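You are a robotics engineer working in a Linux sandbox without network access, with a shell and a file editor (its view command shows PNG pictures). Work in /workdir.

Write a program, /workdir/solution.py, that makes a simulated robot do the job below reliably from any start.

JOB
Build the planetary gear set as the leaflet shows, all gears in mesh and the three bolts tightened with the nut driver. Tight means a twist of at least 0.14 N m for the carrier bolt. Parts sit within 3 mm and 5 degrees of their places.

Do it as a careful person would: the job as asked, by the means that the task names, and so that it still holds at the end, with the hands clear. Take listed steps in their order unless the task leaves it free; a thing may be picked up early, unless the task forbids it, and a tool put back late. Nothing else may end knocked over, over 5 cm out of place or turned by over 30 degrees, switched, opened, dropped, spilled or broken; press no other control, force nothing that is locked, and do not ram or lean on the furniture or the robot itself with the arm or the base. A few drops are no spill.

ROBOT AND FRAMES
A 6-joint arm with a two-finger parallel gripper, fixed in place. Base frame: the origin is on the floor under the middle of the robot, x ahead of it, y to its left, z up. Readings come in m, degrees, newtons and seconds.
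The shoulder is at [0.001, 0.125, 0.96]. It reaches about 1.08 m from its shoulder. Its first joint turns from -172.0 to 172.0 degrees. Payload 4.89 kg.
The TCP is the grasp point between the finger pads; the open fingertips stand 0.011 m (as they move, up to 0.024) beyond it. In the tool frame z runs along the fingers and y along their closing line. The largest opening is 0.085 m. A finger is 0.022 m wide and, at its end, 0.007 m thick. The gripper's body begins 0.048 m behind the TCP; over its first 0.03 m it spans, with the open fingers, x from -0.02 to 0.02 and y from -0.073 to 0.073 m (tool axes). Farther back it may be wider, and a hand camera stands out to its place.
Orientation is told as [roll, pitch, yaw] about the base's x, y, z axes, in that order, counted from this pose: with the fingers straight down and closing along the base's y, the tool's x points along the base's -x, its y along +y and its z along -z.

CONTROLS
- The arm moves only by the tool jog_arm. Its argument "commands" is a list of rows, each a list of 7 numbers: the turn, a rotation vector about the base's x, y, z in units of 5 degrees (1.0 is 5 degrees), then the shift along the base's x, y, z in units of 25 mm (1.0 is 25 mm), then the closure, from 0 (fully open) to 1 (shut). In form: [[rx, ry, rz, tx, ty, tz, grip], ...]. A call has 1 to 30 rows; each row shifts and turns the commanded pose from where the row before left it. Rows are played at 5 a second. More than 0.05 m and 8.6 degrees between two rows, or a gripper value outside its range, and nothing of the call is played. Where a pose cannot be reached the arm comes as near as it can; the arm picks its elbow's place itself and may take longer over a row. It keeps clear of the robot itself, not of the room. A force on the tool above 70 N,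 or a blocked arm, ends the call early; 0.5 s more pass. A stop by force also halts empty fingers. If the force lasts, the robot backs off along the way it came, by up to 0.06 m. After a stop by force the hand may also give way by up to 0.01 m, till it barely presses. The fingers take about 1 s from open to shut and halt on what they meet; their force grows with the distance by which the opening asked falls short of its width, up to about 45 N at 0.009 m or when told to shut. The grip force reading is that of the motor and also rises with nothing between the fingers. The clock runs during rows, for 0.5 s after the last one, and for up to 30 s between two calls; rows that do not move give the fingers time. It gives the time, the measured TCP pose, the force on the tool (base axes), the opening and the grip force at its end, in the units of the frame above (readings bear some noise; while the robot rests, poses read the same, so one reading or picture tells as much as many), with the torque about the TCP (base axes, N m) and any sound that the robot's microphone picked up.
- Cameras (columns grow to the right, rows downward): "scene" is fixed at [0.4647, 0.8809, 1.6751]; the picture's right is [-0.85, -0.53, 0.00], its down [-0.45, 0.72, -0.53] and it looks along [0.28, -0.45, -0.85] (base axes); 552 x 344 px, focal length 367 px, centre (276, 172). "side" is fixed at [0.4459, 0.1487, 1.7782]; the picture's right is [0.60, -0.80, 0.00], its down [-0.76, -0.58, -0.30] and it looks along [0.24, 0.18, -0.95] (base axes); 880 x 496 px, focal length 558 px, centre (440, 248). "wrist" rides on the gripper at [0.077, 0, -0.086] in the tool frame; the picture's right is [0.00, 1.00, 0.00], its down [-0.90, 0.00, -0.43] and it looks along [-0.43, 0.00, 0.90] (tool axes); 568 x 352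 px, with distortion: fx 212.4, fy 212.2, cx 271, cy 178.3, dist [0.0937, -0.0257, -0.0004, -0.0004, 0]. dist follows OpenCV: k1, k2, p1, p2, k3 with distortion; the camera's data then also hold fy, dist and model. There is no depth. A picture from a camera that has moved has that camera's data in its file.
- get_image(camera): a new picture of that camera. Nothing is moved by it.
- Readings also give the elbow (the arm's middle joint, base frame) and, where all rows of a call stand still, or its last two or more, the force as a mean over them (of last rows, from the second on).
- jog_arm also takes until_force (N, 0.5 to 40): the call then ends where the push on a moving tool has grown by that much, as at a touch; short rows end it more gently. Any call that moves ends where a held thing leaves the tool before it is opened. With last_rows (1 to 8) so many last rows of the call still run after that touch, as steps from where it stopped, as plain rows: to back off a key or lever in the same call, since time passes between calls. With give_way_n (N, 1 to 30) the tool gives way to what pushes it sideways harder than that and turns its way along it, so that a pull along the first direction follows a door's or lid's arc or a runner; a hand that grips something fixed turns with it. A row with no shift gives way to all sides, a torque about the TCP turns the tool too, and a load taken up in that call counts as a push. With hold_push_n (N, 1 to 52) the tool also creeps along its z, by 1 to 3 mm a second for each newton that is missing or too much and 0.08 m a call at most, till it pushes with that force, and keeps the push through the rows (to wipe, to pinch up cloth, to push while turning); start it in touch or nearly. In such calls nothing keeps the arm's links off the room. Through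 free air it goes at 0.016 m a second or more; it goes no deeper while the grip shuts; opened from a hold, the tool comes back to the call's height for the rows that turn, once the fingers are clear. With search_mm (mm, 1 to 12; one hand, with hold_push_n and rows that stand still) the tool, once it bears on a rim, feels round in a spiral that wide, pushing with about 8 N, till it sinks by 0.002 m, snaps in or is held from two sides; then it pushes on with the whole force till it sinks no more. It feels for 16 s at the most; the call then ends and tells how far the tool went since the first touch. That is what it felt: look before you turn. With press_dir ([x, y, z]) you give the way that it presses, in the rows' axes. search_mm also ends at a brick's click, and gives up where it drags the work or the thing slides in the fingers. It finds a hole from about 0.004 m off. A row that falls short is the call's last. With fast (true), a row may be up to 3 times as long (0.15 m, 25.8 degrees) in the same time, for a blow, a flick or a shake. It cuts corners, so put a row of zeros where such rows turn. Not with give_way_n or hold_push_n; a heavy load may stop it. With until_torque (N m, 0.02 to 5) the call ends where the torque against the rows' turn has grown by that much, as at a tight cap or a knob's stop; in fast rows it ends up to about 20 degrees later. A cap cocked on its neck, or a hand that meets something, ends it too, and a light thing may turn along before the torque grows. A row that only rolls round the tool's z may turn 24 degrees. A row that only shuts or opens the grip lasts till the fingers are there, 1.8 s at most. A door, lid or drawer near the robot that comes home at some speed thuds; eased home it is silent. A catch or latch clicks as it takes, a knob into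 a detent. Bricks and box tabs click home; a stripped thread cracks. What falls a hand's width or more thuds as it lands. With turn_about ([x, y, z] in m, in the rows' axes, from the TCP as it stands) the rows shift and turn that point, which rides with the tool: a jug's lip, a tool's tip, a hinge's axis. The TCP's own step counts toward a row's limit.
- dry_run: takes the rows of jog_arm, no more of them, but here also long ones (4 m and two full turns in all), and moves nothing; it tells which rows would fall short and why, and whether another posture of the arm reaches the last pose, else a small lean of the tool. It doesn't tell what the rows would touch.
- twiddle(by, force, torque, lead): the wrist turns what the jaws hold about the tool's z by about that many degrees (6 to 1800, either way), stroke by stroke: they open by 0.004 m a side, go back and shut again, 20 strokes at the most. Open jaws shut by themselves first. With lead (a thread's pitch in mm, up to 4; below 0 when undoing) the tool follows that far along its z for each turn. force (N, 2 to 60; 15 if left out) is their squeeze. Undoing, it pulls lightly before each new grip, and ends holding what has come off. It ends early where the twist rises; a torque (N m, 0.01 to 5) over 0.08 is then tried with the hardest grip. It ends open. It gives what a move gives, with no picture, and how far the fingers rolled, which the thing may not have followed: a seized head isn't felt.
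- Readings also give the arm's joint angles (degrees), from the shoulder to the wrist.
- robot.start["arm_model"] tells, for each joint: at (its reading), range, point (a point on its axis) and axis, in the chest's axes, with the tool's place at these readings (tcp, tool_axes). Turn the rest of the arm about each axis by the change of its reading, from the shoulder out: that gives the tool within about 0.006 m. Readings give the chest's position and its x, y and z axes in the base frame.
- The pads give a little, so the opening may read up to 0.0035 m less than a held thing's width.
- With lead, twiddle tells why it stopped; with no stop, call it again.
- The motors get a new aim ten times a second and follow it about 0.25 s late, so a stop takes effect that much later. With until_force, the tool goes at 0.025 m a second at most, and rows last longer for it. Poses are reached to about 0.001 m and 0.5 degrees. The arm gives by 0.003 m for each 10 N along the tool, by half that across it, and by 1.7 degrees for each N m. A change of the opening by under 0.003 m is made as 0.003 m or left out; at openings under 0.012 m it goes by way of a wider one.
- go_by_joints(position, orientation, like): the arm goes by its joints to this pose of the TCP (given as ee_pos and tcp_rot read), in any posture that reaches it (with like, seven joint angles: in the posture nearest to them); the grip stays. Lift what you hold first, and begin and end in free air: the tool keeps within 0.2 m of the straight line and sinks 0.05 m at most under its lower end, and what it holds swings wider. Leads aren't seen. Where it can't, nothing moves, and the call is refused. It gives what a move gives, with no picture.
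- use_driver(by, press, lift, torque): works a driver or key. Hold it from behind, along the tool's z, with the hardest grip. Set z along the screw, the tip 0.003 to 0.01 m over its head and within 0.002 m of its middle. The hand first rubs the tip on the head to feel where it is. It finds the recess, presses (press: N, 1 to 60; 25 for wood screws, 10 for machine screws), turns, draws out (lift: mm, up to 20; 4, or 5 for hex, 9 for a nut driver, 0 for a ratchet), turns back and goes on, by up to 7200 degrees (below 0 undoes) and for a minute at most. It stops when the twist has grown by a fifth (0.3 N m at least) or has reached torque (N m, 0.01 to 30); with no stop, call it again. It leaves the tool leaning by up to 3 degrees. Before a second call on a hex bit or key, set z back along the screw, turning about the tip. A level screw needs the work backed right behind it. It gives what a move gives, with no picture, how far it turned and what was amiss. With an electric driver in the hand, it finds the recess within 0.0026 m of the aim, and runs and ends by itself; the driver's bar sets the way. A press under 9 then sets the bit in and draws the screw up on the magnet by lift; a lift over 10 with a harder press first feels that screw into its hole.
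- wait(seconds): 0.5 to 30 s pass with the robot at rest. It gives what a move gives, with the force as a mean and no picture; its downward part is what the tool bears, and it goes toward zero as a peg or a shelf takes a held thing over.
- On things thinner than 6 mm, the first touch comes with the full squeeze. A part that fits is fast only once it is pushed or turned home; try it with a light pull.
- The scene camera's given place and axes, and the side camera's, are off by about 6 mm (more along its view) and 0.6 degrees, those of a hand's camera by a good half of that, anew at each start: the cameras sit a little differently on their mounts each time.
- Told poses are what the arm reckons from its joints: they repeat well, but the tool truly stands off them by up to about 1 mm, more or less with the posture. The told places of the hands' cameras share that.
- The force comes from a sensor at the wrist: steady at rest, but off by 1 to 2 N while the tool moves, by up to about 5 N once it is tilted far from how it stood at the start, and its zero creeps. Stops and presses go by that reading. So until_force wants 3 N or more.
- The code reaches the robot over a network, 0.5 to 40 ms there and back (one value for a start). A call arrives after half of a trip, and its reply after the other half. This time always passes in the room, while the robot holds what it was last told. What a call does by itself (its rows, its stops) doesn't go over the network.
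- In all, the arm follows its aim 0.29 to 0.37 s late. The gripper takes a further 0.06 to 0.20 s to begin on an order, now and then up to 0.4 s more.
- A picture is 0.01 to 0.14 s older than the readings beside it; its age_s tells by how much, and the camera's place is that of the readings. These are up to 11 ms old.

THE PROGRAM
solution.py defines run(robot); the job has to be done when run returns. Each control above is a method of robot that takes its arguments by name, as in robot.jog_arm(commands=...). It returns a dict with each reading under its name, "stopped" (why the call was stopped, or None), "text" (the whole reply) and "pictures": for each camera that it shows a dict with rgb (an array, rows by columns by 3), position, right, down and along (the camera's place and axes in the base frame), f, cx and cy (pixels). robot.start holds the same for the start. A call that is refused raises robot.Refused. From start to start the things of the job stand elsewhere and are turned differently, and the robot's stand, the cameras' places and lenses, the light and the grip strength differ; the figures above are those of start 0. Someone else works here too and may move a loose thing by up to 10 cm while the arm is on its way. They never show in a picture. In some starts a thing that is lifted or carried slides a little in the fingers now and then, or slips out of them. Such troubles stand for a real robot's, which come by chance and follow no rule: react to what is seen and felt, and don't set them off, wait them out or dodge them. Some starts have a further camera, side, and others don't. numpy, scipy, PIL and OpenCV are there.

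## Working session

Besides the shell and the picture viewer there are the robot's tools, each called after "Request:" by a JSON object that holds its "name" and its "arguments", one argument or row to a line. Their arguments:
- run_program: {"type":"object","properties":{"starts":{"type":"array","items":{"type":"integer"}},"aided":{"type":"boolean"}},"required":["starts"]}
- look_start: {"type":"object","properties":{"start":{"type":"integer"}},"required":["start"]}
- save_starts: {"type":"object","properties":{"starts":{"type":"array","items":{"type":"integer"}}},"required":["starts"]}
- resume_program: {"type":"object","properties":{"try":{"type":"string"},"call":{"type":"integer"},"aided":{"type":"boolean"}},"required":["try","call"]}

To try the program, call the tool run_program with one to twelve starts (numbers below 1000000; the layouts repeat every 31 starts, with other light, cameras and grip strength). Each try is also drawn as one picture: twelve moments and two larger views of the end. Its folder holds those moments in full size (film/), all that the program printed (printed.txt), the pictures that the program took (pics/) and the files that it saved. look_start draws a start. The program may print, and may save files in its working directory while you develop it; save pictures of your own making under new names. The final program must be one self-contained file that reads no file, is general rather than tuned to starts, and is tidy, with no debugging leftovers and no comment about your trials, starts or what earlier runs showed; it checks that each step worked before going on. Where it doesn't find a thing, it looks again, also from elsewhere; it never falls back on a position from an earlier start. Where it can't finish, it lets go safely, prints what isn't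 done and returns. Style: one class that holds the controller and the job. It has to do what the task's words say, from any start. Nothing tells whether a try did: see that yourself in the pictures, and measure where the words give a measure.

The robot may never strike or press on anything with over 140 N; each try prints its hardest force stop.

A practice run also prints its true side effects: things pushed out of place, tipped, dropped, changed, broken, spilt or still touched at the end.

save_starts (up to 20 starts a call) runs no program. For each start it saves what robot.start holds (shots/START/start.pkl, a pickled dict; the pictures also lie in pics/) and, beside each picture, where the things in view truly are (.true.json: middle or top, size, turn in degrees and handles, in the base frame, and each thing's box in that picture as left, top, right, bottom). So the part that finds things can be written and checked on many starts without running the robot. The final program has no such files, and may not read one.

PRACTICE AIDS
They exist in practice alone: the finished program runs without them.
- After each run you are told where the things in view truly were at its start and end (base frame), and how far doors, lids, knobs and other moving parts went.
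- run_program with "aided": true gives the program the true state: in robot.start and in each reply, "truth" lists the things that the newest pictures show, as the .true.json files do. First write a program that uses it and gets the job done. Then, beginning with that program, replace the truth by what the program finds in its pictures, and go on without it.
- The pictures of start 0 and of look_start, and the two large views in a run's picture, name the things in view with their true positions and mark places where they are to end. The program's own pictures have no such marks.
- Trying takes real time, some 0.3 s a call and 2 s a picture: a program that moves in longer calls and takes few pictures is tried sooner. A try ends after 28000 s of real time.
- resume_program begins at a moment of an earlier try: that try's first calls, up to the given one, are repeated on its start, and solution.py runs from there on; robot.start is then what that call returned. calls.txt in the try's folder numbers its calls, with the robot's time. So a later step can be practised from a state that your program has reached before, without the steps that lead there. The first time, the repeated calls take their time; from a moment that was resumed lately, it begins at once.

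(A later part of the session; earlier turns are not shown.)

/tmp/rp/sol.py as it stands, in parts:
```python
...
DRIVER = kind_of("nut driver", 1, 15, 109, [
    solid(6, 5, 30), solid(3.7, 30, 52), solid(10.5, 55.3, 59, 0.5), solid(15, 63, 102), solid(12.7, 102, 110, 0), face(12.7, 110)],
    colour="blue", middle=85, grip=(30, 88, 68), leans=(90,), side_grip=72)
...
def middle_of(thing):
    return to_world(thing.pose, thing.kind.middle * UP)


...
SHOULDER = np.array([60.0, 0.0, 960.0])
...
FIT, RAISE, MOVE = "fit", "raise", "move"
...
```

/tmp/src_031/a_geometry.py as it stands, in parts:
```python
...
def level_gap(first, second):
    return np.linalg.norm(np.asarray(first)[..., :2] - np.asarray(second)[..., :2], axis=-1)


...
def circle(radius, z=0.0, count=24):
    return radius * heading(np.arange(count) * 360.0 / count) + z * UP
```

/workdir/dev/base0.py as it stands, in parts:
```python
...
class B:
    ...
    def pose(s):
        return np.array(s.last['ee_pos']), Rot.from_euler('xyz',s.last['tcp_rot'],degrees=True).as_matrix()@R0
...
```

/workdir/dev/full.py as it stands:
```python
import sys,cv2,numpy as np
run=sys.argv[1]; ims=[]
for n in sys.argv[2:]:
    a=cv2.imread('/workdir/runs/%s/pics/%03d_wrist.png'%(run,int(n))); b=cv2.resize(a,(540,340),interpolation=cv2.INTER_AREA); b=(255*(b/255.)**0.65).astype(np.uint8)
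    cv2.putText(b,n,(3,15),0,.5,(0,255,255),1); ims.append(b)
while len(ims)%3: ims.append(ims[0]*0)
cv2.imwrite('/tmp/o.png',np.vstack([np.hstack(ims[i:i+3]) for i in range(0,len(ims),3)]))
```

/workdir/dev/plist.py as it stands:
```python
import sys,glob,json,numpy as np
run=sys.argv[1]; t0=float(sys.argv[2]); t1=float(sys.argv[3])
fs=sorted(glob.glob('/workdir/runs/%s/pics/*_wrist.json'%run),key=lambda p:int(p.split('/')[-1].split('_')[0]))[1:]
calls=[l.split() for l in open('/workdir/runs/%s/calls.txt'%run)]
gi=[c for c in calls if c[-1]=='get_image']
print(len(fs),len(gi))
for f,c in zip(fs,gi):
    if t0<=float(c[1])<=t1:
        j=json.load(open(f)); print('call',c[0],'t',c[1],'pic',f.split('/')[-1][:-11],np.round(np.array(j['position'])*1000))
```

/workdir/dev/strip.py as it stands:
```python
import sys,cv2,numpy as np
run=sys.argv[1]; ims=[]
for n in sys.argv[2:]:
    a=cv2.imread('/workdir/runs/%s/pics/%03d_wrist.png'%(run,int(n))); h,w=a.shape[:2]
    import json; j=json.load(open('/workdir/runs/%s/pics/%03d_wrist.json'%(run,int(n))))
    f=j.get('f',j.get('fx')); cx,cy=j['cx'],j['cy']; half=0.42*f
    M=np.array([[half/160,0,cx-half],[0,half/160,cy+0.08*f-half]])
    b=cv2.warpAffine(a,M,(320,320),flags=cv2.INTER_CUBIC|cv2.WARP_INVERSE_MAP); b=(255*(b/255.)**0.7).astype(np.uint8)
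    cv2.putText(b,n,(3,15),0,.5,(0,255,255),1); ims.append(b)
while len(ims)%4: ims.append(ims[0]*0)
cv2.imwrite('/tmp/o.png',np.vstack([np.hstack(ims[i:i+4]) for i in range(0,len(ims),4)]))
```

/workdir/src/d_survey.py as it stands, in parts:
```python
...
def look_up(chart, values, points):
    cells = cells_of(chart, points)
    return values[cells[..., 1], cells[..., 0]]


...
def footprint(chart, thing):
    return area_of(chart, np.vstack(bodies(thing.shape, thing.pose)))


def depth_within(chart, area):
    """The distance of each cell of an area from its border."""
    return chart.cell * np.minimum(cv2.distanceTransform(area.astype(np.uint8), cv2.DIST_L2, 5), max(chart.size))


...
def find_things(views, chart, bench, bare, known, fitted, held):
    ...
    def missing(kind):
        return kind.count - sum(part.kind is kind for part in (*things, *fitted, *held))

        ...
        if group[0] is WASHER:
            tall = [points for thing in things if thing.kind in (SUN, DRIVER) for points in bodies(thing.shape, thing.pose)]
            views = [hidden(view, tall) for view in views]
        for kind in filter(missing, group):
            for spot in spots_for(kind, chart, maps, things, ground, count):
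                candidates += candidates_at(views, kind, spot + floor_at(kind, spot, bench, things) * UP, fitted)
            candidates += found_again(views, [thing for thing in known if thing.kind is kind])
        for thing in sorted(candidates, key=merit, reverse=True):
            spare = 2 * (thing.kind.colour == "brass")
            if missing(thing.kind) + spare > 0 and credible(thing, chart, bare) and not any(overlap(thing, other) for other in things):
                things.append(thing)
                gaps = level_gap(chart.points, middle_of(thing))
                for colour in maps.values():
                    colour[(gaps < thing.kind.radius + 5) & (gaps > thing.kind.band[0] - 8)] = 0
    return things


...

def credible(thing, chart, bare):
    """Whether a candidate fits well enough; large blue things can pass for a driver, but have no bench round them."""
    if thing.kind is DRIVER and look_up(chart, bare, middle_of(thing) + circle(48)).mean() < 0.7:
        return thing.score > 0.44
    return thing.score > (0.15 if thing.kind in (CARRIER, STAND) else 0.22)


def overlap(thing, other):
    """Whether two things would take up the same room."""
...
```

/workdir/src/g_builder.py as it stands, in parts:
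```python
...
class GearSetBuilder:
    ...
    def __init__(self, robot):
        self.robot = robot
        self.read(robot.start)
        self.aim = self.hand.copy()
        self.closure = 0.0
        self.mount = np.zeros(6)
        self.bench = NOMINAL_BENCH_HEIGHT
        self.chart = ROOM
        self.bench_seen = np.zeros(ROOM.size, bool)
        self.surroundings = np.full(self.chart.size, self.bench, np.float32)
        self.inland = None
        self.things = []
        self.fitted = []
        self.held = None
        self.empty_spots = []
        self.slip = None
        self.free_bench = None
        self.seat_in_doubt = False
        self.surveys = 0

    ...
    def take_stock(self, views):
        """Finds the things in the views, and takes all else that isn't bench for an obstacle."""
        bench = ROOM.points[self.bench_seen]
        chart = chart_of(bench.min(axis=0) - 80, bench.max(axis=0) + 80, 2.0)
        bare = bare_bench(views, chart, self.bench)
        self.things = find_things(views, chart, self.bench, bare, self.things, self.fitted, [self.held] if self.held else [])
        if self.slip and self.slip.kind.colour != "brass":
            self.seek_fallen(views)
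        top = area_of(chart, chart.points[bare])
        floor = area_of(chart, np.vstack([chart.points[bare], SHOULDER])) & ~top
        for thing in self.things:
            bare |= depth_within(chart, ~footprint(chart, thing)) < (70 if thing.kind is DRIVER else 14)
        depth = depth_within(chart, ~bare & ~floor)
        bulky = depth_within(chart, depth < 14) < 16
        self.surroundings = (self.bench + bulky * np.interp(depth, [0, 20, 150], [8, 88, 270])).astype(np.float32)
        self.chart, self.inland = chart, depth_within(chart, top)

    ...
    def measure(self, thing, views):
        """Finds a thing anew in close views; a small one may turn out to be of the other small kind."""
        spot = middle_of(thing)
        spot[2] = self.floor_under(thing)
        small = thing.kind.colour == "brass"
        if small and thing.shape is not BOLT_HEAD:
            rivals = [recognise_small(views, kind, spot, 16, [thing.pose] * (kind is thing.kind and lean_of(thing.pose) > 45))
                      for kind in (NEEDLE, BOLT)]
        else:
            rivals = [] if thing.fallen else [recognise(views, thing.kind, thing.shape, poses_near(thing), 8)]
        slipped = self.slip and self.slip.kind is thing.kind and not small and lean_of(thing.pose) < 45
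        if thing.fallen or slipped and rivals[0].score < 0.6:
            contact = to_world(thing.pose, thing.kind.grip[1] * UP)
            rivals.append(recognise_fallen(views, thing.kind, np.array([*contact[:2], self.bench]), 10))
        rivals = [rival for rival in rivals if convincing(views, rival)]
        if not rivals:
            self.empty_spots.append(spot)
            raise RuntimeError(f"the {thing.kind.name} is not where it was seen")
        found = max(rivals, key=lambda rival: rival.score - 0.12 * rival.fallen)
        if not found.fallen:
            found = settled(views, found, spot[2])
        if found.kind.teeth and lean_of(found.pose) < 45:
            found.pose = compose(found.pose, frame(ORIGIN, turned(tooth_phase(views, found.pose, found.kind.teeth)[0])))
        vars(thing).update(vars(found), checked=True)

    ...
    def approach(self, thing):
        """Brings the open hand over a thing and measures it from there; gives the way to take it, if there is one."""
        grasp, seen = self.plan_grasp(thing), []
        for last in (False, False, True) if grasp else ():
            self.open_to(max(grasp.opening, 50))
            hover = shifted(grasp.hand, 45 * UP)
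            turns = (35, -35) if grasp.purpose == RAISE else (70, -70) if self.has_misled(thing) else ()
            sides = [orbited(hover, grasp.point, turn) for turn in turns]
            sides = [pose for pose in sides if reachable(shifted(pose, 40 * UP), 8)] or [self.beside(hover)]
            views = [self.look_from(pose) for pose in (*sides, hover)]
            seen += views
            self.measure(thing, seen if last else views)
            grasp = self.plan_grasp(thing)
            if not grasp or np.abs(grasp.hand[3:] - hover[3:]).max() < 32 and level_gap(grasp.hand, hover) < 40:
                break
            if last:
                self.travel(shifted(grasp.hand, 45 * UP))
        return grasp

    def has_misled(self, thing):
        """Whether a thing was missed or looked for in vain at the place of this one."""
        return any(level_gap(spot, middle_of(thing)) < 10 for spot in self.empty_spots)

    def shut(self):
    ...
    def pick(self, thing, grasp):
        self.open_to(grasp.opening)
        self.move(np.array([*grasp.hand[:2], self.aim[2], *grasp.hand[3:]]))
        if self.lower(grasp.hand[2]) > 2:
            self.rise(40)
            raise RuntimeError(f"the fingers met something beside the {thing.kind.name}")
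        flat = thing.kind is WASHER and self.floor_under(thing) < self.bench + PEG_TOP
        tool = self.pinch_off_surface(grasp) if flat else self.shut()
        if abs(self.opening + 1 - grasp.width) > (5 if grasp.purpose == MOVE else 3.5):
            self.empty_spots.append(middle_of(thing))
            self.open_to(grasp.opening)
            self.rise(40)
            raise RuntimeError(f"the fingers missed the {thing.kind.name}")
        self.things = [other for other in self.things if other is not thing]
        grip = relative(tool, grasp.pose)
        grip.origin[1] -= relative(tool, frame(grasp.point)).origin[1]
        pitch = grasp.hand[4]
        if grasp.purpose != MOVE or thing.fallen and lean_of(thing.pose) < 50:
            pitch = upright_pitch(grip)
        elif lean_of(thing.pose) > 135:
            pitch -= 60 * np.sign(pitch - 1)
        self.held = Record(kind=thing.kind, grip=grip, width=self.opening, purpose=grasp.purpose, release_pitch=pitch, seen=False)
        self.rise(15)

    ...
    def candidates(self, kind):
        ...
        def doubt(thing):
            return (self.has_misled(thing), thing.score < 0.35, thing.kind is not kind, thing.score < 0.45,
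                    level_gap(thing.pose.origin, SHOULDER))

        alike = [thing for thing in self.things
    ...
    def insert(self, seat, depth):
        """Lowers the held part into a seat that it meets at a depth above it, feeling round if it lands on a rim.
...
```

View /tmp/o.png

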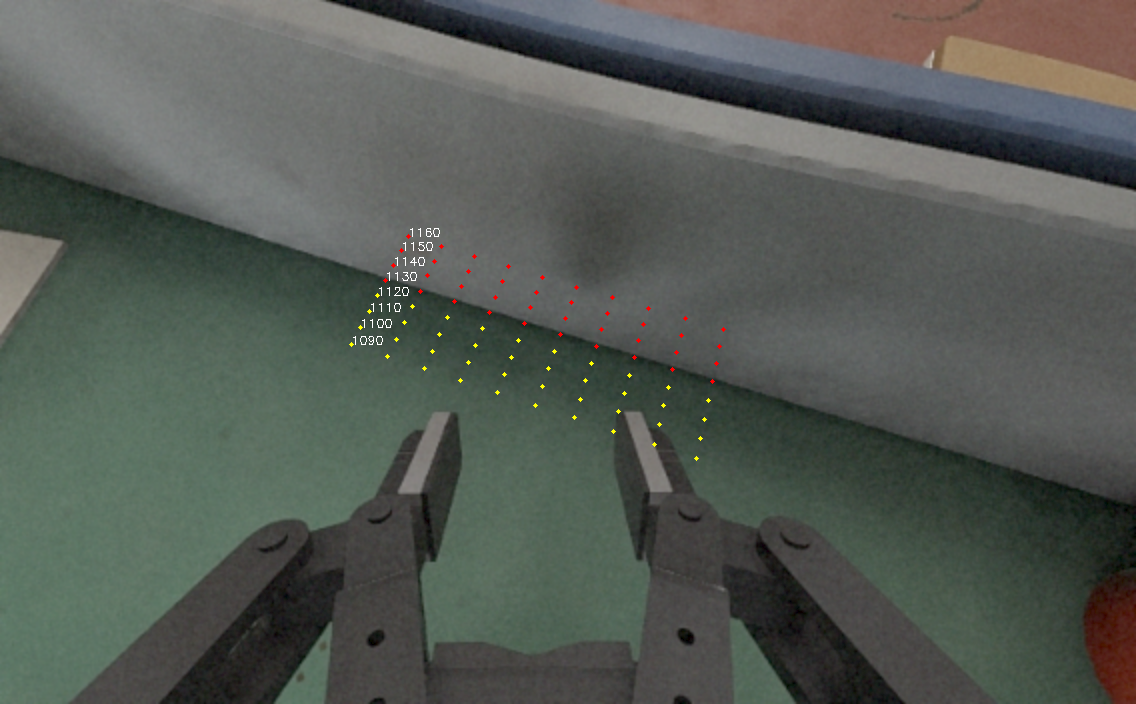

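```bash
cd /workdir && python3 dev/plist.py 072_start584 320 370; python3 dev/plist.py 072_start584 405 536;  python3 dev/plist.py 072_start584 570 676; python3 dev/plist.py 072_start584 710 800; sed -n '168,192p;262,271p;328,337p' runs/072_start584/calls.txt | cut -d' ' -f1,2,4 | cut -c1-13| tr '\n' ';'; python3 dev/full.py 072_start584 192 195 208 210 285 290 293 295 356 361 364 366
```

```text
221 221
call 165 t 320.5 pic 192 [607. 642. 884.]
call 167 t 322.5 pic 195 [655. 627. 875.]
call 179 t 343.3 pic 208 [532. 655. 909.]
call 181 t 345.5 pic 210 [502. 602. 898.]
call 192 t 369.1 pic 222 [ 466. -165. 1068.]
221 221
call 218 t 436.1 pic 251 [507. 290. 907.]
call 220 t 440.4 pic 253 [615. 269. 918.]
call 222 t 447.1 pic 255 [529. 397. 919.]
call 225 t 451.9 pic 258 [540. 542. 924.]
call 227 t 454.5 pic 260 [520. 547. 923.]
call 239 t 479.5 pic 273 [550. 457. 909.]
call 241 t 481.5 pic 275 [510. 412. 898.]
call 248 t 493.9 pic 283 [562. 320. 913.]
call 250 t 496.2 pic 285 [522. 274. 903.]
call 255 t 503.9 pic 290 [523. 275. 908.]
call 258 t 510.2 pic 293 [558. -70. 907.]
call 260 t 512.2 pic 295 [500. -58. 896.]
call 271 t 534.4 pic 307 [ 487. -108. 1069.]
221 221
call 297 t 571.5 pic 334 [ 465.  587. 1055.]
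call 299 t 604.9 pic 337 [558. 341. 907.]
call 301 t 609.2 pic 339 [665. 322. 916.]
call 303 t 615.9 pic 341 [577. 448. 917.]
call 306 t 622.4 pic 344 [609. 249. 907.]
call 308 t 624.4 pic 346 [591. 192. 896.]
call 315 t 636.5 pic 353 [617. 370. 909.]
call 317 t 638.5 pic 356 [603. 311. 900.]
call 322 t 645.6 pic 361 [604. 311. 906.]
call 325 t 650.6 pic 364 [799. 259. 907.]
call 327 t 652.8 pic 366 [744. 235. 896.]
call 337 t 674.0 pic 377 [ 454. -194. 1068.]
221 221
call 363 t 710.5 pic 404 [ 647.  405. 1056.]
call 365 t 713.3 pic 406 [ 541.  527. 1056.]
call 368 t 749.1 pic 410 [800. 258. 906.]
call 370 t 751.1 pic 412 [745. 234. 896.]
call 377 t 763.6 pic 419 [548. 384. 909.]
call 379 t 765.5 pic 421 [533. 327. 900.]
call 384 t 772.8 pic 426 [534. 328. 906.]
call 387 t 777.4 pic 429 [729. 400. 907.]
call 389 t 779.4 pic 431 [750. 354. 897.]
call 396 t 791.7 pic 439 [556. 328. 910.]
call 398 t 793.7 pic 441 [498. 311. 900.]
168 324.8 jog;169 326.0 jog;170 329.8 jog;171 331.0 jog;172 332.2 jog;173 335.5 jog;174 337.1 jog;175 338.1 jog;176 339.5 jog;177 340.9 jog;178 343.3 jog;179 343.3 get;180 345.5 jog;181 345.5 get;182 347.9 jog;183 348.9 jog;184 352.7 jog;185 354.0 jog;186 355.2 jog;187 357.5 jog;188 358.9 jog;189 360.6 jog;190 362.6 jog;191 369.1 jog;192 369.1 get;262 514.2 jog;263 517.9 jog;264 519.1 jog;265 520.3 jog;266 524.5 jog;267 526.0 jog;268 527.6 jog;269 529.6 jog;270 534.3 jog;271 534.4 get;328 653.9 jog;329 654.9 jog;330 658.7 jog;331 660.6 jog;332 662.6 jog;333 664.0 jog;334 666.4 jog;335 668.4 jog;336 674.0 jog;337 674.0 get;
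```

View /tmp/o.png

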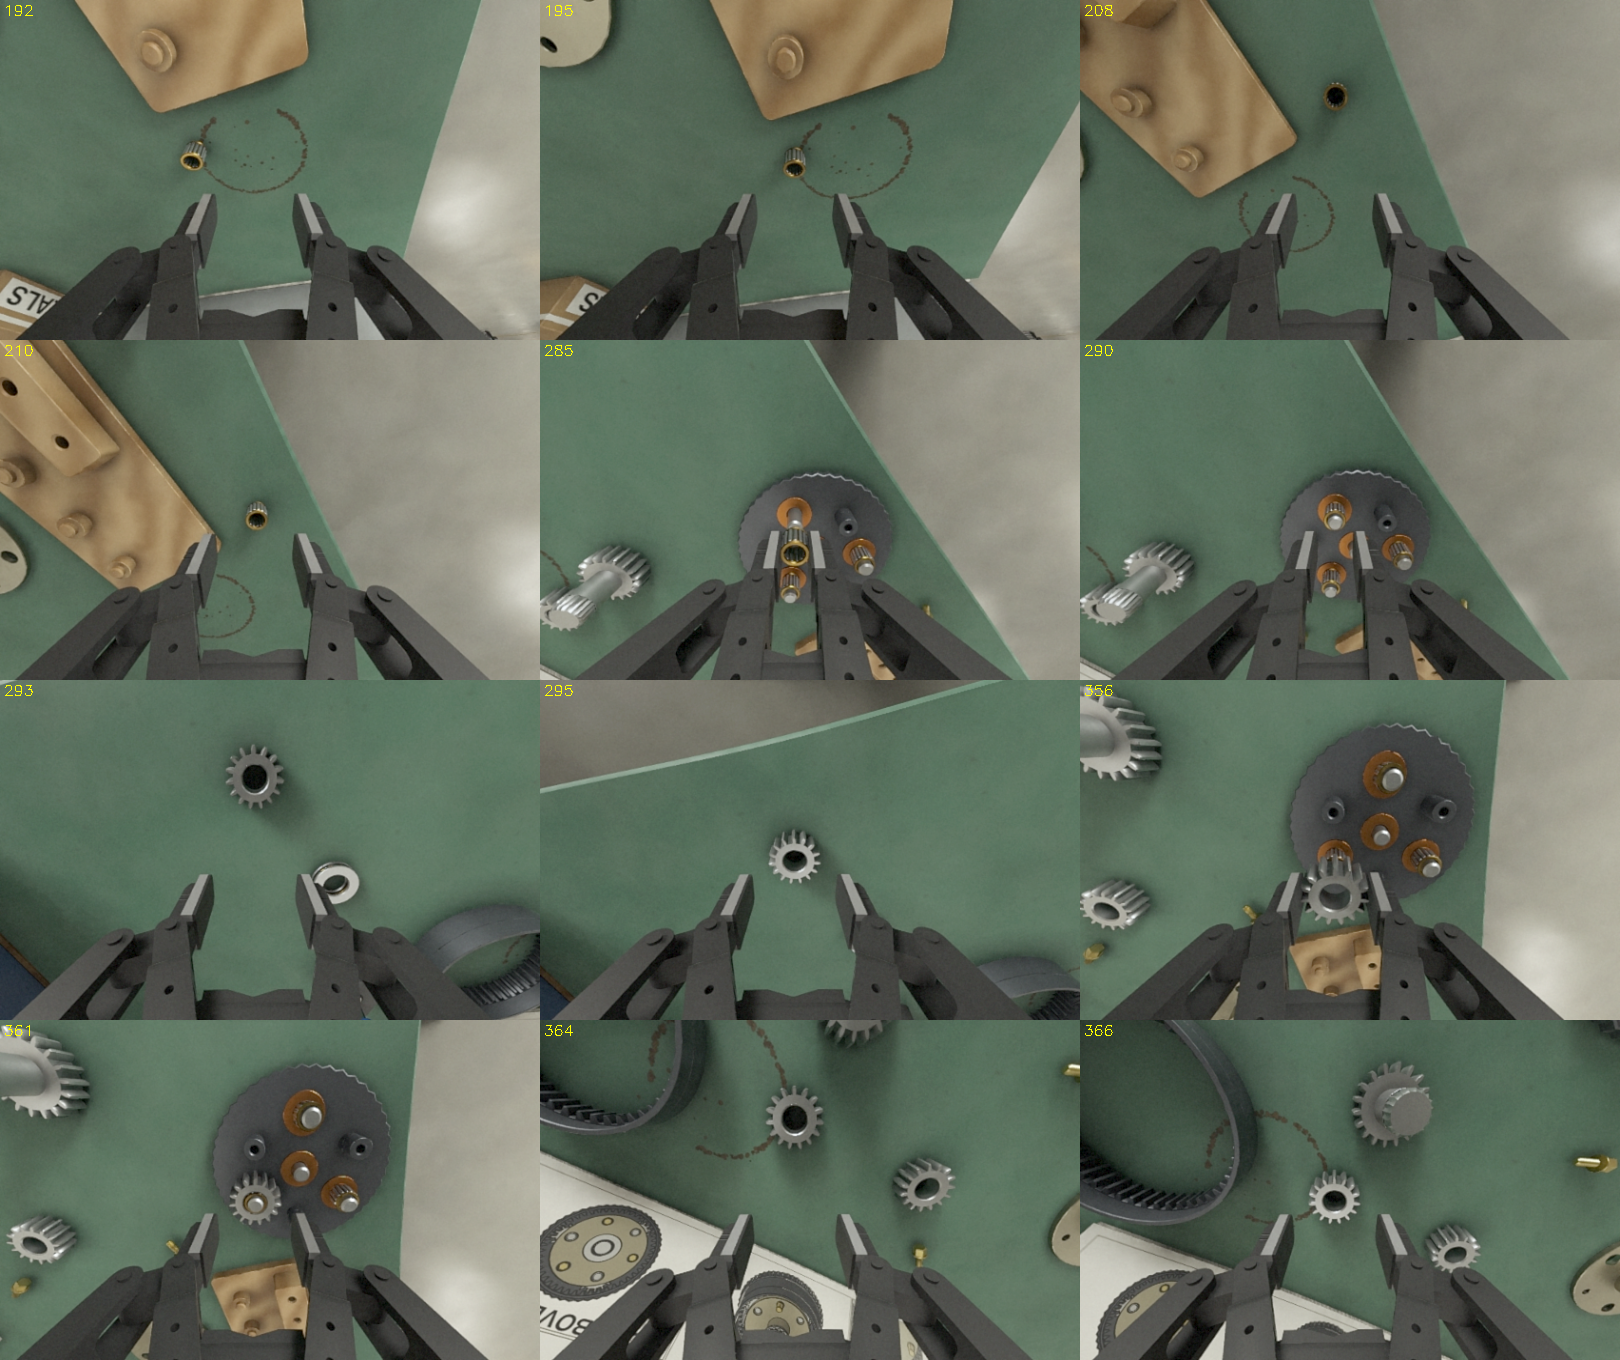

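```bash
cd /workdir && python3 dev/plist.py 072_start578 1260 1300; python3 dev/plist.py 072_start578 1335 1400;  python3 dev/plist.py 072_start583 1090 1190; python3 dev/plist.py 072_start583 1230 1300; sed -n '650,661p' runs/072_start578/calls.txt | cut -d' ' -f1,2,4 | cut -c1-14| tr '\n' ';'; echo;  sed -n '555,580p' runs/072_start583/calls.txt | cut -d' ' -f1,2,4 | cut -c1-14| tr '\n' ';'; python3 - <<'E'
import glob,os
for r,lo,hi in (('072_start583',585,630),('072_start578',699,760)):
    print([n for n in sorted(int(os.path.basename(p).split('_')[0]) for p in glob.glob('/workdir/runs/%s/pics/*_wrist.json'%r)) if lo<=n<=hi])
E
```

```text
182 182
call 637 t 1261.6 pic 690 [882. 252. 972.]
call 639 t 1267.1 pic 692 [858. -66. 982.]
call 641 t 1269.1 pic 694 [798. -65. 973.]
call 646 t 1275.8 pic 699 [800. -64. 979.]
call 649 t 1280.1 pic 702 [ 640. -101.  905.]
call 651 t 1282.3 pic 704 [582. -88. 895.]
call 661 t 1298.9 pic 714 [ 466. -166. 1068.]
182 182
call 687 t 1336.3 pic 741 [ 517.  548. 1056.]
call 690 t 1361.2 pic 744 [642. -32. 904.]
call 692 t 1363.2 pic 746 [584. -31. 895.]
call 699 t 1376.8 pic 753 [784. 268. 946.]
call 701 t 1378.9 pic 755 [729. 246. 936.]
call 706 t 1385.7 pic 760 [728. 246. 945.]
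183 183
call 541 t 1090.2 pic 591 [771. 272. 958.]
call 545 t 1102.4 pic 595 [771. 272. 950.]
call 549 t 1115.4 pic 599 [771. 271. 956.]
call 553 t 1127.6 pic 603 [771. 271. 957.]
call 557 t 1139.8 pic 607 [771. 270. 956.]
call 561 t 1152.4 pic 612 [773. 270. 955.]
call 565 t 1164.6 pic 616 [773. 271. 956.]
call 567 t 1166.1 pic 618 [772. 271. 988.]
call 569 t 1171.3 pic 620 [ 752. -150.  965.]
call 571 t 1173.5 pic 622 [ 693. -139.  959.]
call 576 t 1180.9 pic 627 [ 694. -139.  967.]
call 580 t 1187.4 pic 631 [ 466. -165. 1066.]
183 183
call 612 t 1255.2 pic 664 [ 761. -153.  970.]
call 614 t 1257.6 pic 666 [ 701. -140.  961.]
call 621 t 1271.3 pic 673 [ 703.  206. 1002.]
call 623 t 1273.7 pic 675 [646. 187. 993.]
call 634 t 1294.4 pic 687 [ 777.  206. 1003.]
call 636 t 1296.7 pic 689 [720. 187. 994.]
650 1282.3 jog;651 1282.3 get;652 1283.3 jog;653 1284.3 jog;654 1288.0 jog;655 1289.4 jog;656 1291.0 jog;657 1292.4 jog;658 1294.7 jog;659 1296.1 jog;660 1298.8 jog;661 1298.9 get;
555 1133.0 jog;556 1139.8 jog;557 1139.8 get;558 1141.1 jog;559 1145.2 jog;560 1152.4 jog;561 1152.4 get;562 1153.7 jog;563 1157.8 jog;564 1164.6 jog;565 1164.6 get;566 1166.1 jog;567 1166.1 get;568 1171.3 jog;569 1171.3 get;570 1173.5 jog;571 1173.5 get;572 1174.8 jog;573 1177.3 jog;574 1178.9 jog;575 1180.8 jog;576 1180.9 get;577 1182.1 jog;578 1183.9 jog;579 1187.3 jog;580 1187.4 get;[586, 591, 595, 599, 603, 607, 612, 616, 618, 620, 622, 627]
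[699, 702, 704, 714, 716, 718, 720, 722, 724, 727, 729, 731, 733, 735, 737, 739, 741, 744, 746, 753, 755, 760]
```

```bash
cd /workdir && python3 dev/plist.py 072_start583 940 1092 | tr '\n' ';' | cut -c1-1500; python3 dev/strip.py 072_start583 576 578 582 586 591 595 599 603 607 612 616 618 2>&1 | tail -1
```

```text
183 183;call 480 t 949.8 pic 527 [ 738.  268. 1003.];call 482 t 952.1 pic 529 [681. 249. 994.];call 486 t 965.1 pic 533 [802. 338. 959.];call 490 t 977.3 pic 537 [802. 338. 958.];call 494 t 989.9 pic 542 [802. 338. 951.];call 498 t 1002.1 pic 546 [802. 337. 957.];call 502 t 1014.4 pic 550 [802. 338. 956.];call 506 t 1026.6 pic 554 [802. 338. 948.];call 523 t 1053.0 pic 572 [678. 267. 955.];call 535 t 1074.4 pic 584 [ 703.  205. 1002.];call 537 t 1076.8 pic 586 [646. 186. 992.];call 541 t 1090.2 pic 591 [771. 272. 958.];
AttributeError: 'NoneType' object has no attribute 'shape'
```

```bash
cd /workdir && python3 dev/strip.py 072_start583 533 554 572 586 591 595 599 603 607 612 616 618 675 689 627 666
```

```text
(no output)
```

View /tmp/o.png

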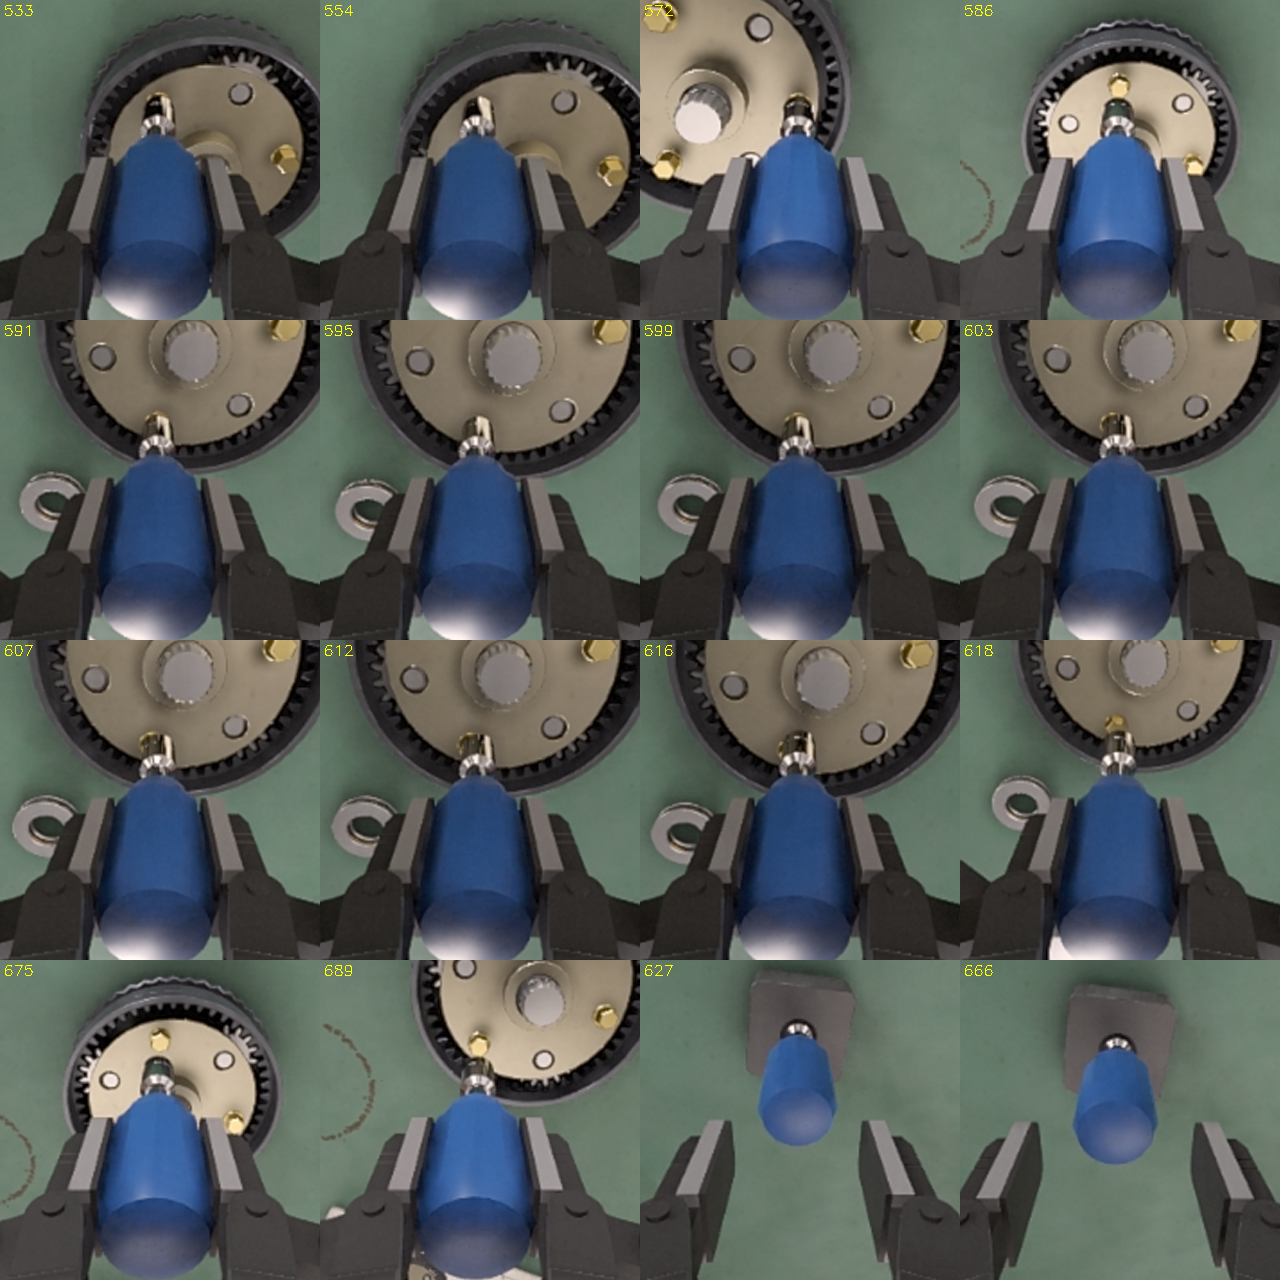

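```bash
cd /workdir && python3 - <<'E'
import sys; sys.path.insert(0,'dev'); from ed import *
B='src/g_builder.py'; S='src/d_survey.py'
sub(S,'''def credible(thing, chart, bare):
    """Whether a candidate fits well enough; large blue things can pass for a driver, but have no bench round them."""
    if thing.kind is DRIVER and look_up(chart, bare, middle_of(thing) + circle(48)).mean() < 0.7:
        return thing.score > 0.44
''','''def credible(thing, chart, bare, ground):
    """Whether a candidate fits well enough; clutter and walls can pass for some things, but have no bench round them."""
    if thing.kind is DRIVER and look_up(chart, bare, middle_of(thing) + circle(48)).mean() < 0.7:
        return thing.score > 0.44
    if thing.kind.radius < 25 and look_up(chart, ground, middle_of(thing) + circle(thing.kind.radius + 15)).mean() < 0.7:
        return thing.score > 0.35
''')
sub(S,'''            spare = 2 * (thing.kind.colour == "brass")
            if missing(thing.kind) + spare > 0 and credible(thing, chart, bare) and not any(overlap(thing, other) for other in things):
''','''            wanted = missing(thing.kind) + 2 * (thing.kind.colour == "brass") > 0
            if wanted and credible(thing, chart, bare, ground) and not any(overlap(thing, other) for other in things):
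''')
sub(B,'''            bare |= depth_within(chart, ~footprint(chart, thing)) < (70 if thing.kind is DRIVER else 14)
''','''            shadow = 70 if thing.kind is DRIVER else 4 if thing.kind.radius < 10 else 14
            bare |= depth_within(chart, ~footprint(chart, thing)) < shadow
''')
sub(B,"        self.empty_spots = []\n","        self.letdowns = []\n")
sub(B,"            self.empty_spots.append(spot)\n","            self.letdowns.append(Record(spot=spot, weight=0.25))\n")
sub(B,'''        if abs(self.opening + 1 - grasp.width) > (5 if grasp.purpose == MOVE else 3.5):
            self.empty_spots.append(middle_of(thing))
''','''        least, most = (-6, 7) if grasp.purpose == MOVE else (-4.5, 2.5)
        if not least < self.opening - grasp.width < most:
            self.letdowns.append(Record(spot=middle_of(thing), weight=0.1))
''')
sub(B,'''    def has_misled(self, thing):
        """Whether a thing was missed or looked for in vain at the place of this one."""
        return any(level_gap(spot, middle_of(thing)) < 10 for spot in self.empty_spots)
''','''    def distrust(self, thing):
        """How much it tells against a thing that one was missed or looked for in vain at its place."""
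        return sum(letdown.weight for letdown in self.letdowns if level_gap(letdown.spot, middle_of(thing)) < 10)
''')
sub(B,"(70, -70) if self.has_misled(thing) else ()","(70, -70) if self.distrust(thing) else ()")
sub(B,'''            return (self.has_misled(thing), thing.score < 0.35, thing.kind is not kind, thing.score < 0.45,
                    level_gap(thing.pose.origin, SHOULDER))
''','''            distrust = self.distrust(thing)
            return (-min(thing.score - distrust, 0.35), thing.kind is not kind, distrust, thing.score < 0.45,
                    level_gap(thing.pose.origin, SHOULDER))
''')
E
grep -n "empty_spots\|has_misled\|credible" src/*.py dev/wrap.py; grep -n -A3 "^def circle" src/a_geometry.py
cat > solution.py <<'E'
def run(robot):
    print(robot.start["text"][:700])
E
```

```text
src/d_survey.py:270:            if wanted and credible(thing, chart, bare, ground) and not any(overlap(thing, other) for other in things):
src/d_survey.py:295:def credible(thing, chart, bare, ground):
94:def circle(radius, z=0.0, count=24):
95-    return radius * heading(np.arange(count) * 360.0 / count) + z * UP
```

Request:
{"name": "resume_program", "arguments": {
  "try": "072_start575",
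  "call": 351
}}

```text
start 575: the program ran to its end; ended at 675 s after 0 calls; force stops 1, the hardest at 70 N; side effects: gs ring is still touched; picture: runs/074_start575/film.png
truly, at the start (base frame, m): planet carrier middle [0.688, 0.382, 0.757], turned -89.0 degrees; bronze thrust washer middle [0.637, 0.732, 0.759], turned -83.0 degrees; bronze thrust washer middle [0.643, 0.684, 0.759], turned -83.0 degrees; bronze thrust washer middle [0.649, 0.636, 0.759], turned -83.0 degrees; bronze thrust washer middle [0.655, 0.589, 0.759], turned -83.0 degrees; needle bearing middle [0.754, 0.596, 0.749], turned -26.0 degrees; planet gear middle [0.599, 0.256, 0.749], turned 16.0 degrees; needle bearing middle [0.666, 0.517, 0.749], turned -178.0 degrees; planet gear middle [0.592, 0.126, 0.749], turned 100.0 degrees; needle bearing middle [0.508, 0.644, 0.749], turned -66.0 degrees; planet gear middle [0.55, 0.478, 0.749], turned -38.0 degrees; sun gear middle [0.783, 0.541, 0.768], turned -97.0 degrees; ring gear middle [0.798, 0.187, 0.756], turned 164.0 degrees; carrier plate middle [0.802, 0.707, 0.75], turned 119.0 degrees; thrust bearing middle [0.746, 0.003, 0.745], turned -107.0 degrees; carrier bolt middle [0.873, 0.421, 0.747], turned 33.0 degrees
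truly, at the end (base frame, m): planet carrier middle [0.687, 0.381, 0.757], turned -89.0 degrees; bronze thrust washer middle [0.687, 0.339, 0.751], turned -61.0 degrees; bronze thrust washer middle [0.651, 0.401, 0.751], turned -149.0 degrees; bronze thrust washer middle [0.722, 0.402, 0.751], turned -99.0 degrees; bronze thrust washer middle [0.687, 0.38, 0.751], turned -71.0 degrees; needle bearing middle [0.687, 0.339, 0.761], turned -1.0 degrees; planet gear middle [0.651, 0.401, 0.761], turned -42.0 degrees; needle bearing middle [0.651, 0.401, 0.761], turned -156.0 degrees; planet gear middle [0.722, 0.401, 0.761], turned 171.0 degrees; needle bearing middle [0.722, 0.401, 0.761], turned -78.0 degrees; planet gear middle [0.687, 0.339, 0.761], turned -115.0 degrees; sun gear middle [0.687, 0.381, 0.78], turned -109.0 degrees; ring gear middle [0.687, 0.381, 0.783], turned 134.0 degrees; carrier plate middle [0.802, 0.707, 0.75], turned 119.0 degrees; thrust bearing middle [0.746, 0.003, 0.745], turned -107.0 degrees; carrier bolt middle [0.873, 0.421, 0.747], turned 33.0 degrees
time: 674.8
ee_pos: [0.7286, 0.3326, 0.7952]
tcp_rot: [-0.7, 0.0, 40.7]
contact_force: [0.1, -0.1, -0.7]
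mean force: [-0.2, 0.02, -0.37]
moment: [-0.3, -0.27, -0.02]
opening: 0.0105
grasp_force: 44.3
joint angles: [16.3, 46.3, 0.0, 77.3, 123.9, 90.7, -24.3]
elbow: [0.3531, 0.0929, 1.2541]
joints allow a turn about the tool's z of: [200.0, -150.0]
chest position: [0.0002, 0.0002, 0.9601]
chest axes: [[1.0, 0.0, -0.0001], [0.0, 1.0, -0.0001], [0.0001, 0.0001, 1.0]]
stops so far: 1, the hardest at 70 N
```

Request:
{"name": "resume_program", "arguments": {
  "try": "072_start575",
  "call": 291
}}

```text
start 575: the program ran to its end; ended at 524 s after 0 calls; force stops 1, the hardest at 70 N; side effects: gs ring is still touched; gs carrier is still touched; picture: runs/075_start575/film.png
truly, at the start (base frame, m): planet carrier middle [0.688, 0.382, 0.757], turned -89.0 degrees; bronze thrust washer middle [0.637, 0.732, 0.759], turned -83.0 degrees; bronze thrust washer middle [0.643, 0.684, 0.759], turned -83.0 degrees; bronze thrust washer middle [0.649, 0.636, 0.759], turned -83.0 degrees; bronze thrust washer middle [0.655, 0.589, 0.759], turned -83.0 degrees; needle bearing middle [0.754, 0.596, 0.749], turned -26.0 degrees; planet gear middle [0.599, 0.256, 0.749], turned 16.0 degrees; needle bearing middle [0.666, 0.517, 0.749], turned -178.0 degrees; planet gear middle [0.592, 0.126, 0.749], turned 100.0 degrees; needle bearing middle [0.508, 0.644, 0.749], turned -66.0 degrees; planet gear middle [0.55, 0.478, 0.749], turned -38.0 degrees; sun gear middle [0.783, 0.541, 0.768], turned -97.0 degrees; ring gear middle [0.798, 0.187, 0.756], turned 164.0 degrees; carrier plate middle [0.802, 0.707, 0.75], turned 119.0 degrees; thrust bearing middle [0.746, 0.003, 0.745], turned -107.0 degrees; carrier bolt middle [0.873, 0.421, 0.747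], turned 33.0 degrees
truly, at the end (base frame, m): planet carrier middle [0.687, 0.381, 0.757], turned -89.0 degrees; bronze thrust washer middle [0.687, 0.339, 0.751], turned -61.0 degrees; bronze thrust washer middle [0.651, 0.401, 0.751], turned -149.0 degrees; bronze thrust washer middle [0.722, 0.402, 0.751], turned -99.0 degrees; bronze thrust washer middle [0.687, 0.38, 0.751], turned -71.0 degrees; needle bearing middle [0.687, 0.339, 0.761], turned 1.0 degrees; planet gear middle [0.651, 0.401, 0.761], turned -42.0 degrees; needle bearing middle [0.651, 0.401, 0.761], turned -156.0 degrees; planet gear middle [0.722, 0.402, 0.761], turned 174.0 degrees; needle bearing middle [0.722, 0.402, 0.761], turned -76.0 degrees; planet gear middle [0.688, 0.339, 0.761], turned -113.0 degrees; sun gear middle [0.687, 0.381, 0.78], turned -109.0 degrees; ring gear middle [0.686, 0.382, 0.784], turned 135.0 degrees; carrier plate middle [0.802, 0.707, 0.75], turned 119.0 degrees; thrust bearing middle [0.746, 0.003, 0.745], turned -107.0 degrees; carrier bolt middle [0.873, 0.421, 0.747], turned 33.0 degrees
time: 523.9
ee_pos: [0.7003, 0.4427, 0.7886]
tcp_rot: [-2.5, 0.3, -11.5]
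contact_force: [-0.3, -0.7, 2.3]
moment: [-0.15, 0.02, -0.03]
opening: 0.0105
grasp_force: 45.0
joint angles: [25.3, 51.6, 0.0, 67.5, 117.3, 91.8, 36.9]
elbow: [0.3579, 0.1491, 1.2238]
joints allow a turn about the tool's z of: [130.0, -210.0]
chest position: [0.0, 0.0001, 0.9601]
chest axes: [[1.0, 0.0, 0.0001], [0.0, 1.0, 0.0], [-0.0001, 0.0, 1.0]]
stops so far: 1, the hardest at 70 N
```

```bash
cd /workdir && python3 - <<'E'
c=[l.split() for l in open('runs/072_start575/calls.txt')]
out=''
for a,b in zip(c[35:292],c[36:293]):
    if b[-1]=='get_image': out+=' [%s]'%b[0]
    else: out+=' %.1f'%(float(b[1])-float(a[1]))
print(out)
E
python3 dev/plist.py 072_start575 130 300 | tr '\n' ';'
```

```text
 [37] 3.6 [39] 31.5 4.4 [42] 2.0 [44] 1.5 1.3 3.7 1.6 1.3 3.1 [51] 2.1 [53] 1.2 1.2 1.1 1.7 1.1 1.7 [60] 1.6 3.7 [63] 2.1 [65] 1.4 1.1 3.9 1.6 1.3 3.5 [72] 2.4 [74] 1.3 2.3 1.1 1.7 [79] 1.6 4.1 [82] 2.1 [84] 1.6 1.2 3.9 1.5 1.3 4.0 [91] 2.3 [93] 1.4 2.3 1.1 1.7 [98] 1.6 4.2 [101] 2.1 [103] 1.4 1.1 3.9 1.5 1.3 4.4 [110] 2.1 [112] 1.4 2.6 1.2 1.7 [117] 1.5 4.4 [120] 2.3 [122] 2.4 1.1 4.0 1.5 1.3 4.3 [129] 2.1 [131] 1.4 2.7 1.9 1.7 [136] 1.7 3.0 [139] 2.1 [141] 2.4 1.1 4.0 1.3 1.3 2.5 [148] 2.1 [150] 1.4 2.8 1.1 1.7 [155] 1.6 3.1 [158] 2.1 [160] 2.0 4.7 [163] 2.1 [165] 2.2 1.1 3.9 1.6 1.3 2.9 2.0 1.3 1.5 1.5 3.5 [177] 2.3 [179] 2.3 1.1 3.9 1.6 1.3 2.7 [186] 2.2 [188] 1.5 1.1 1.1 2.8 1.5 1.7 [195] 1.8 3.1 [198] 2.2 [200] 1.1 1.1 3.7 2.3 1.3 4.6 [207] 2.3 [209] 1.5 2.7 1.5 1.8 [214] 1.5 3.6 [217] 2.1 [219] 1.1 1.1 3.8 2.2 1.3 3.4 [226] 2.1 [228] 1.5 2.8 1.5 1.7 [233] 1.4 3.9 [236] 2.1 [238] 1.1 1.1 3.8 1.3 1.3 4.0 [245] 2.3 [247] 1.5 2.8 1.8 1.7 [252] 1.9 3.5 [255] 2.1 [257] 1.6 1.1 3.9 1.5 1.3 2.9 [264] 2.3 [266] 1.6 1.1 2.4 1.5 1.7 [272] 1.6 3.1 [275] 2.3 [277] 1.5 1.1 3.7 2.0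 1.3 [283] 3.6 [285] 2.3 [287] 1.8 1.1 1.9 1.1 2.0 1.7
200 200;call 42 t 133.4 pic 054 [648. 574. 919.];call 44 t 135.5 pic 056 [620. 523. 908.];call 51 t 148.0 pic 065 [679. 367. 905.];call 53 t 150.1 pic 067 [649. 315. 896.];call 60 t 158.1 pic 075 [648. 314. 906.];call 63 t 163.4 pic 079 [569. 594. 920.];call 65 t 165.5 pic 081 [613. 569. 909.];call 72 t 178.3 pic 089 [714. 388. 910.];call 74 t 180.7 pic 091 [676. 342. 899.];call 79 t 187.1 pic 097 [674. 342. 907.];call 82 t 192.8 pic 100 [562. 642. 919.];call 84 t 194.9 pic 103 [607. 617. 910.];call 91 t 208.4 pic 111 [635. 401. 910.];call 93 t 210.7 pic 113 [576. 406. 900.];call 98 t 217.2 pic 118 [575. 406. 908.];call 101 t 223.0 pic 122 [564. 660. 906.];call 103 t 225.1 pic 124 [612. 645. 896.];call 110 t 238.7 pic 132 [692. 308. 896.];call 112 t 240.8 pic 134 [695. 248. 886.];call 117 t 247.7 pic 139 [694. 248. 894.];call 120 t 253.6 pic 143 [501. 628. 909.];call 122 t 255.9 pic 145 [471. 576. 899.];call 129 t 270.5 pic 153 [713. 387. 910.];call 131 t 272.6 pic 155 [676. 341. 900.];call 136 t 280.3 pic 160 [675. 340. 908.];call 139 t 285.0 pic 164 [655. 506. 909.];call 141 t 287.1 pic 166 [606. 472. 899.];call 148 t 299.7 pic 173 [643. 386. 909.];
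```

Request:
{"name": "resume_program", "arguments": {
  "try": "072_start575",
  "call": 290
}}

```text
start 575: the program ran to its end; ended at 523 s after 0 calls; force stops 1, the hardest at 70 N; side effects: gs ring is still touched; picture: runs/076_start575/film.png
truly, at the start (base frame, m): planet carrier middle [0.688, 0.382, 0.757], turned -89.0 degrees; bronze thrust washer middle [0.637, 0.732, 0.759], turned -83.0 degrees; bronze thrust washer middle [0.643, 0.684, 0.759], turned -83.0 degrees; bronze thrust washer middle [0.649, 0.636, 0.759], turned -83.0 degrees; bronze thrust washer middle [0.655, 0.589, 0.759], turned -83.0 degrees; needle bearing middle [0.754, 0.596, 0.749], turned -26.0 degrees; planet gear middle [0.599, 0.256, 0.749], turned 16.0 degrees; needle bearing middle [0.666, 0.517, 0.749], turned -178.0 degrees; planet gear middle [0.592, 0.126, 0.749], turned 100.0 degrees; needle bearing middle [0.508, 0.644, 0.749], turned -66.0 degrees; planet gear middle [0.55, 0.478, 0.749], turned -38.0 degrees; sun gear middle [0.783, 0.541, 0.768], turned -97.0 degrees; ring gear middle [0.798, 0.187, 0.756], turned 164.0 degrees; carrier plate middle [0.802, 0.707, 0.75], turned 119.0 degrees; thrust bearing middle [0.746, 0.003, 0.745], turned -107.0 degrees; carrier bolt middle [0.873, 0.421, 0.747], turned 33.0 degrees
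truly, at the end (base frame, m): planet carrier middle [0.687, 0.381, 0.757], turned -89.0 degrees; bronze thrust washer middle [0.687, 0.339, 0.751], turned -61.0 degrees; bronze thrust washer middle [0.651, 0.401, 0.751], turned -149.0 degrees; bronze thrust washer middle [0.722, 0.402, 0.751], turned -99.0 degrees; bronze thrust washer middle [0.687, 0.38, 0.751], turned -71.0 degrees; needle bearing middle [0.687, 0.34, 0.761], turned 1.0 degrees; planet gear middle [0.651, 0.401, 0.761], turned -42.0 degrees; needle bearing middle [0.651, 0.401, 0.761], turned -156.0 degrees; planet gear middle [0.722, 0.402, 0.761], turned 174.0 degrees; needle bearing middle [0.722, 0.402, 0.761], turned -76.0 degrees; planet gear middle [0.688, 0.339, 0.761], turned -113.0 degrees; sun gear middle [0.687, 0.381, 0.78], turned -109.0 degrees; ring gear middle [0.686, 0.382, 0.784], turned 135.0 degrees; carrier plate middle [0.802, 0.707, 0.75], turned 119.0 degrees; thrust bearing middle [0.746, 0.003, 0.745], turned -107.0 degrees; carrier bolt middle [0.873, 0.421, 0.747], turned 33.0 degrees
time: 522.8
ee_pos: [0.7002, 0.4428, 0.789]
tcp_rot: [-2.3, 0.4, -11.5]
contact_force: [0.1, -0.4, -3.5]
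moment: [0.12, -0.08, 0.02]
opening: 0.0105
grasp_force: 45.0
joint angles: [25.3, 51.5, 0.0, 67.6, 117.4, 91.6, 36.8]
elbow: [0.3579, 0.1481, 1.2248]
joints allow a turn about the tool's z of: [130.0, -210.0]
chest position: [0.0002, 0.0001, 0.9601]
chest axes: [[1.0, 0.0, -0.0001], [0.0, 1.0, -0.0001], [0.0001, 0.0001, 1.0]]
stops so far: 1, the hardest at 70 N
stopped in row 5: the force on the tool changed by as much as was asked; the commanded pose now lies on the row's line, as far along as the tool got
```

Request:
{"name": "resume_program", "arguments": {
  "try": "072_start575",
  "call": 195
}}

```text
start 575: the program ran to its end; ended at 374 s after 0 calls; force stops 1, the hardest at 70 N; side effects: none; picture: runs/077_start575/film.png
truly, at the start (base frame, m): planet carrier middle [0.688, 0.382, 0.757], turned -89.0 degrees; bronze thrust washer middle [0.637, 0.732, 0.759], turned -83.0 degrees; bronze thrust washer middle [0.643, 0.684, 0.759], turned -83.0 degrees; bronze thrust washer middle [0.649, 0.636, 0.759], turned -83.0 degrees; bronze thrust washer middle [0.655, 0.589, 0.759], turned -83.0 degrees; needle bearing middle [0.754, 0.596, 0.749], turned -26.0 degrees; planet gear middle [0.599, 0.256, 0.749], turned 16.0 degrees; needle bearing middle [0.666, 0.517, 0.749], turned -178.0 degrees; planet gear middle [0.592, 0.126, 0.749], turned 100.0 degrees; needle bearing middle [0.508, 0.644, 0.749], turned -66.0 degrees; planet gear middle [0.55, 0.478, 0.749], turned -38.0 degrees; sun gear middle [0.783, 0.541, 0.768], turned -97.0 degrees; ring gear middle [0.798, 0.187, 0.756], turned 164.0 degrees; carrier plate middle [0.802, 0.707, 0.75], turned 119.0 degrees; thrust bearing middle [0.746, 0.003, 0.745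], turned -107.0 degrees; carrier bolt middle [0.873, 0.421, 0.747], turned 33.0 degrees
truly, at the end (base frame, m): planet carrier middle [0.687, 0.381, 0.757], turned -89.0 degrees; bronze thrust washer middle [0.687, 0.339, 0.751], turned -61.0 degrees; bronze thrust washer middle [0.651, 0.401, 0.751], turned -149.0 degrees; bronze thrust washer middle [0.722, 0.402, 0.751], turned -99.0 degrees; bronze thrust washer middle [0.687, 0.38, 0.751], turned -71.0 degrees; needle bearing middle [0.687, 0.339, 0.761], turned 1.0 degrees; planet gear middle [0.599, 0.256, 0.749], turned 16.0 degrees; needle bearing middle [0.65, 0.401, 0.761], turned -156.0 degrees; planet gear middle [0.592, 0.126, 0.749], turned 100.0 degrees; needle bearing middle [0.722, 0.401, 0.761], turned -75.0 degrees; planet gear middle [0.55, 0.478, 0.749], turned -38.0 degrees; sun gear middle [0.783, 0.541, 0.768], turned -97.0 degrees; ring gear middle [0.798, 0.187, 0.756], turned 164.0 degrees; carrier plate middle [0.802, 0.707, 0.75], turned 119.0 degrees; thrust bearing middle [0.746, 0.003, 0.745], turned -107.0 degrees; carrier bolt middle [0.873, 0.421, 0.747], turned 33.0 degrees
taken
```

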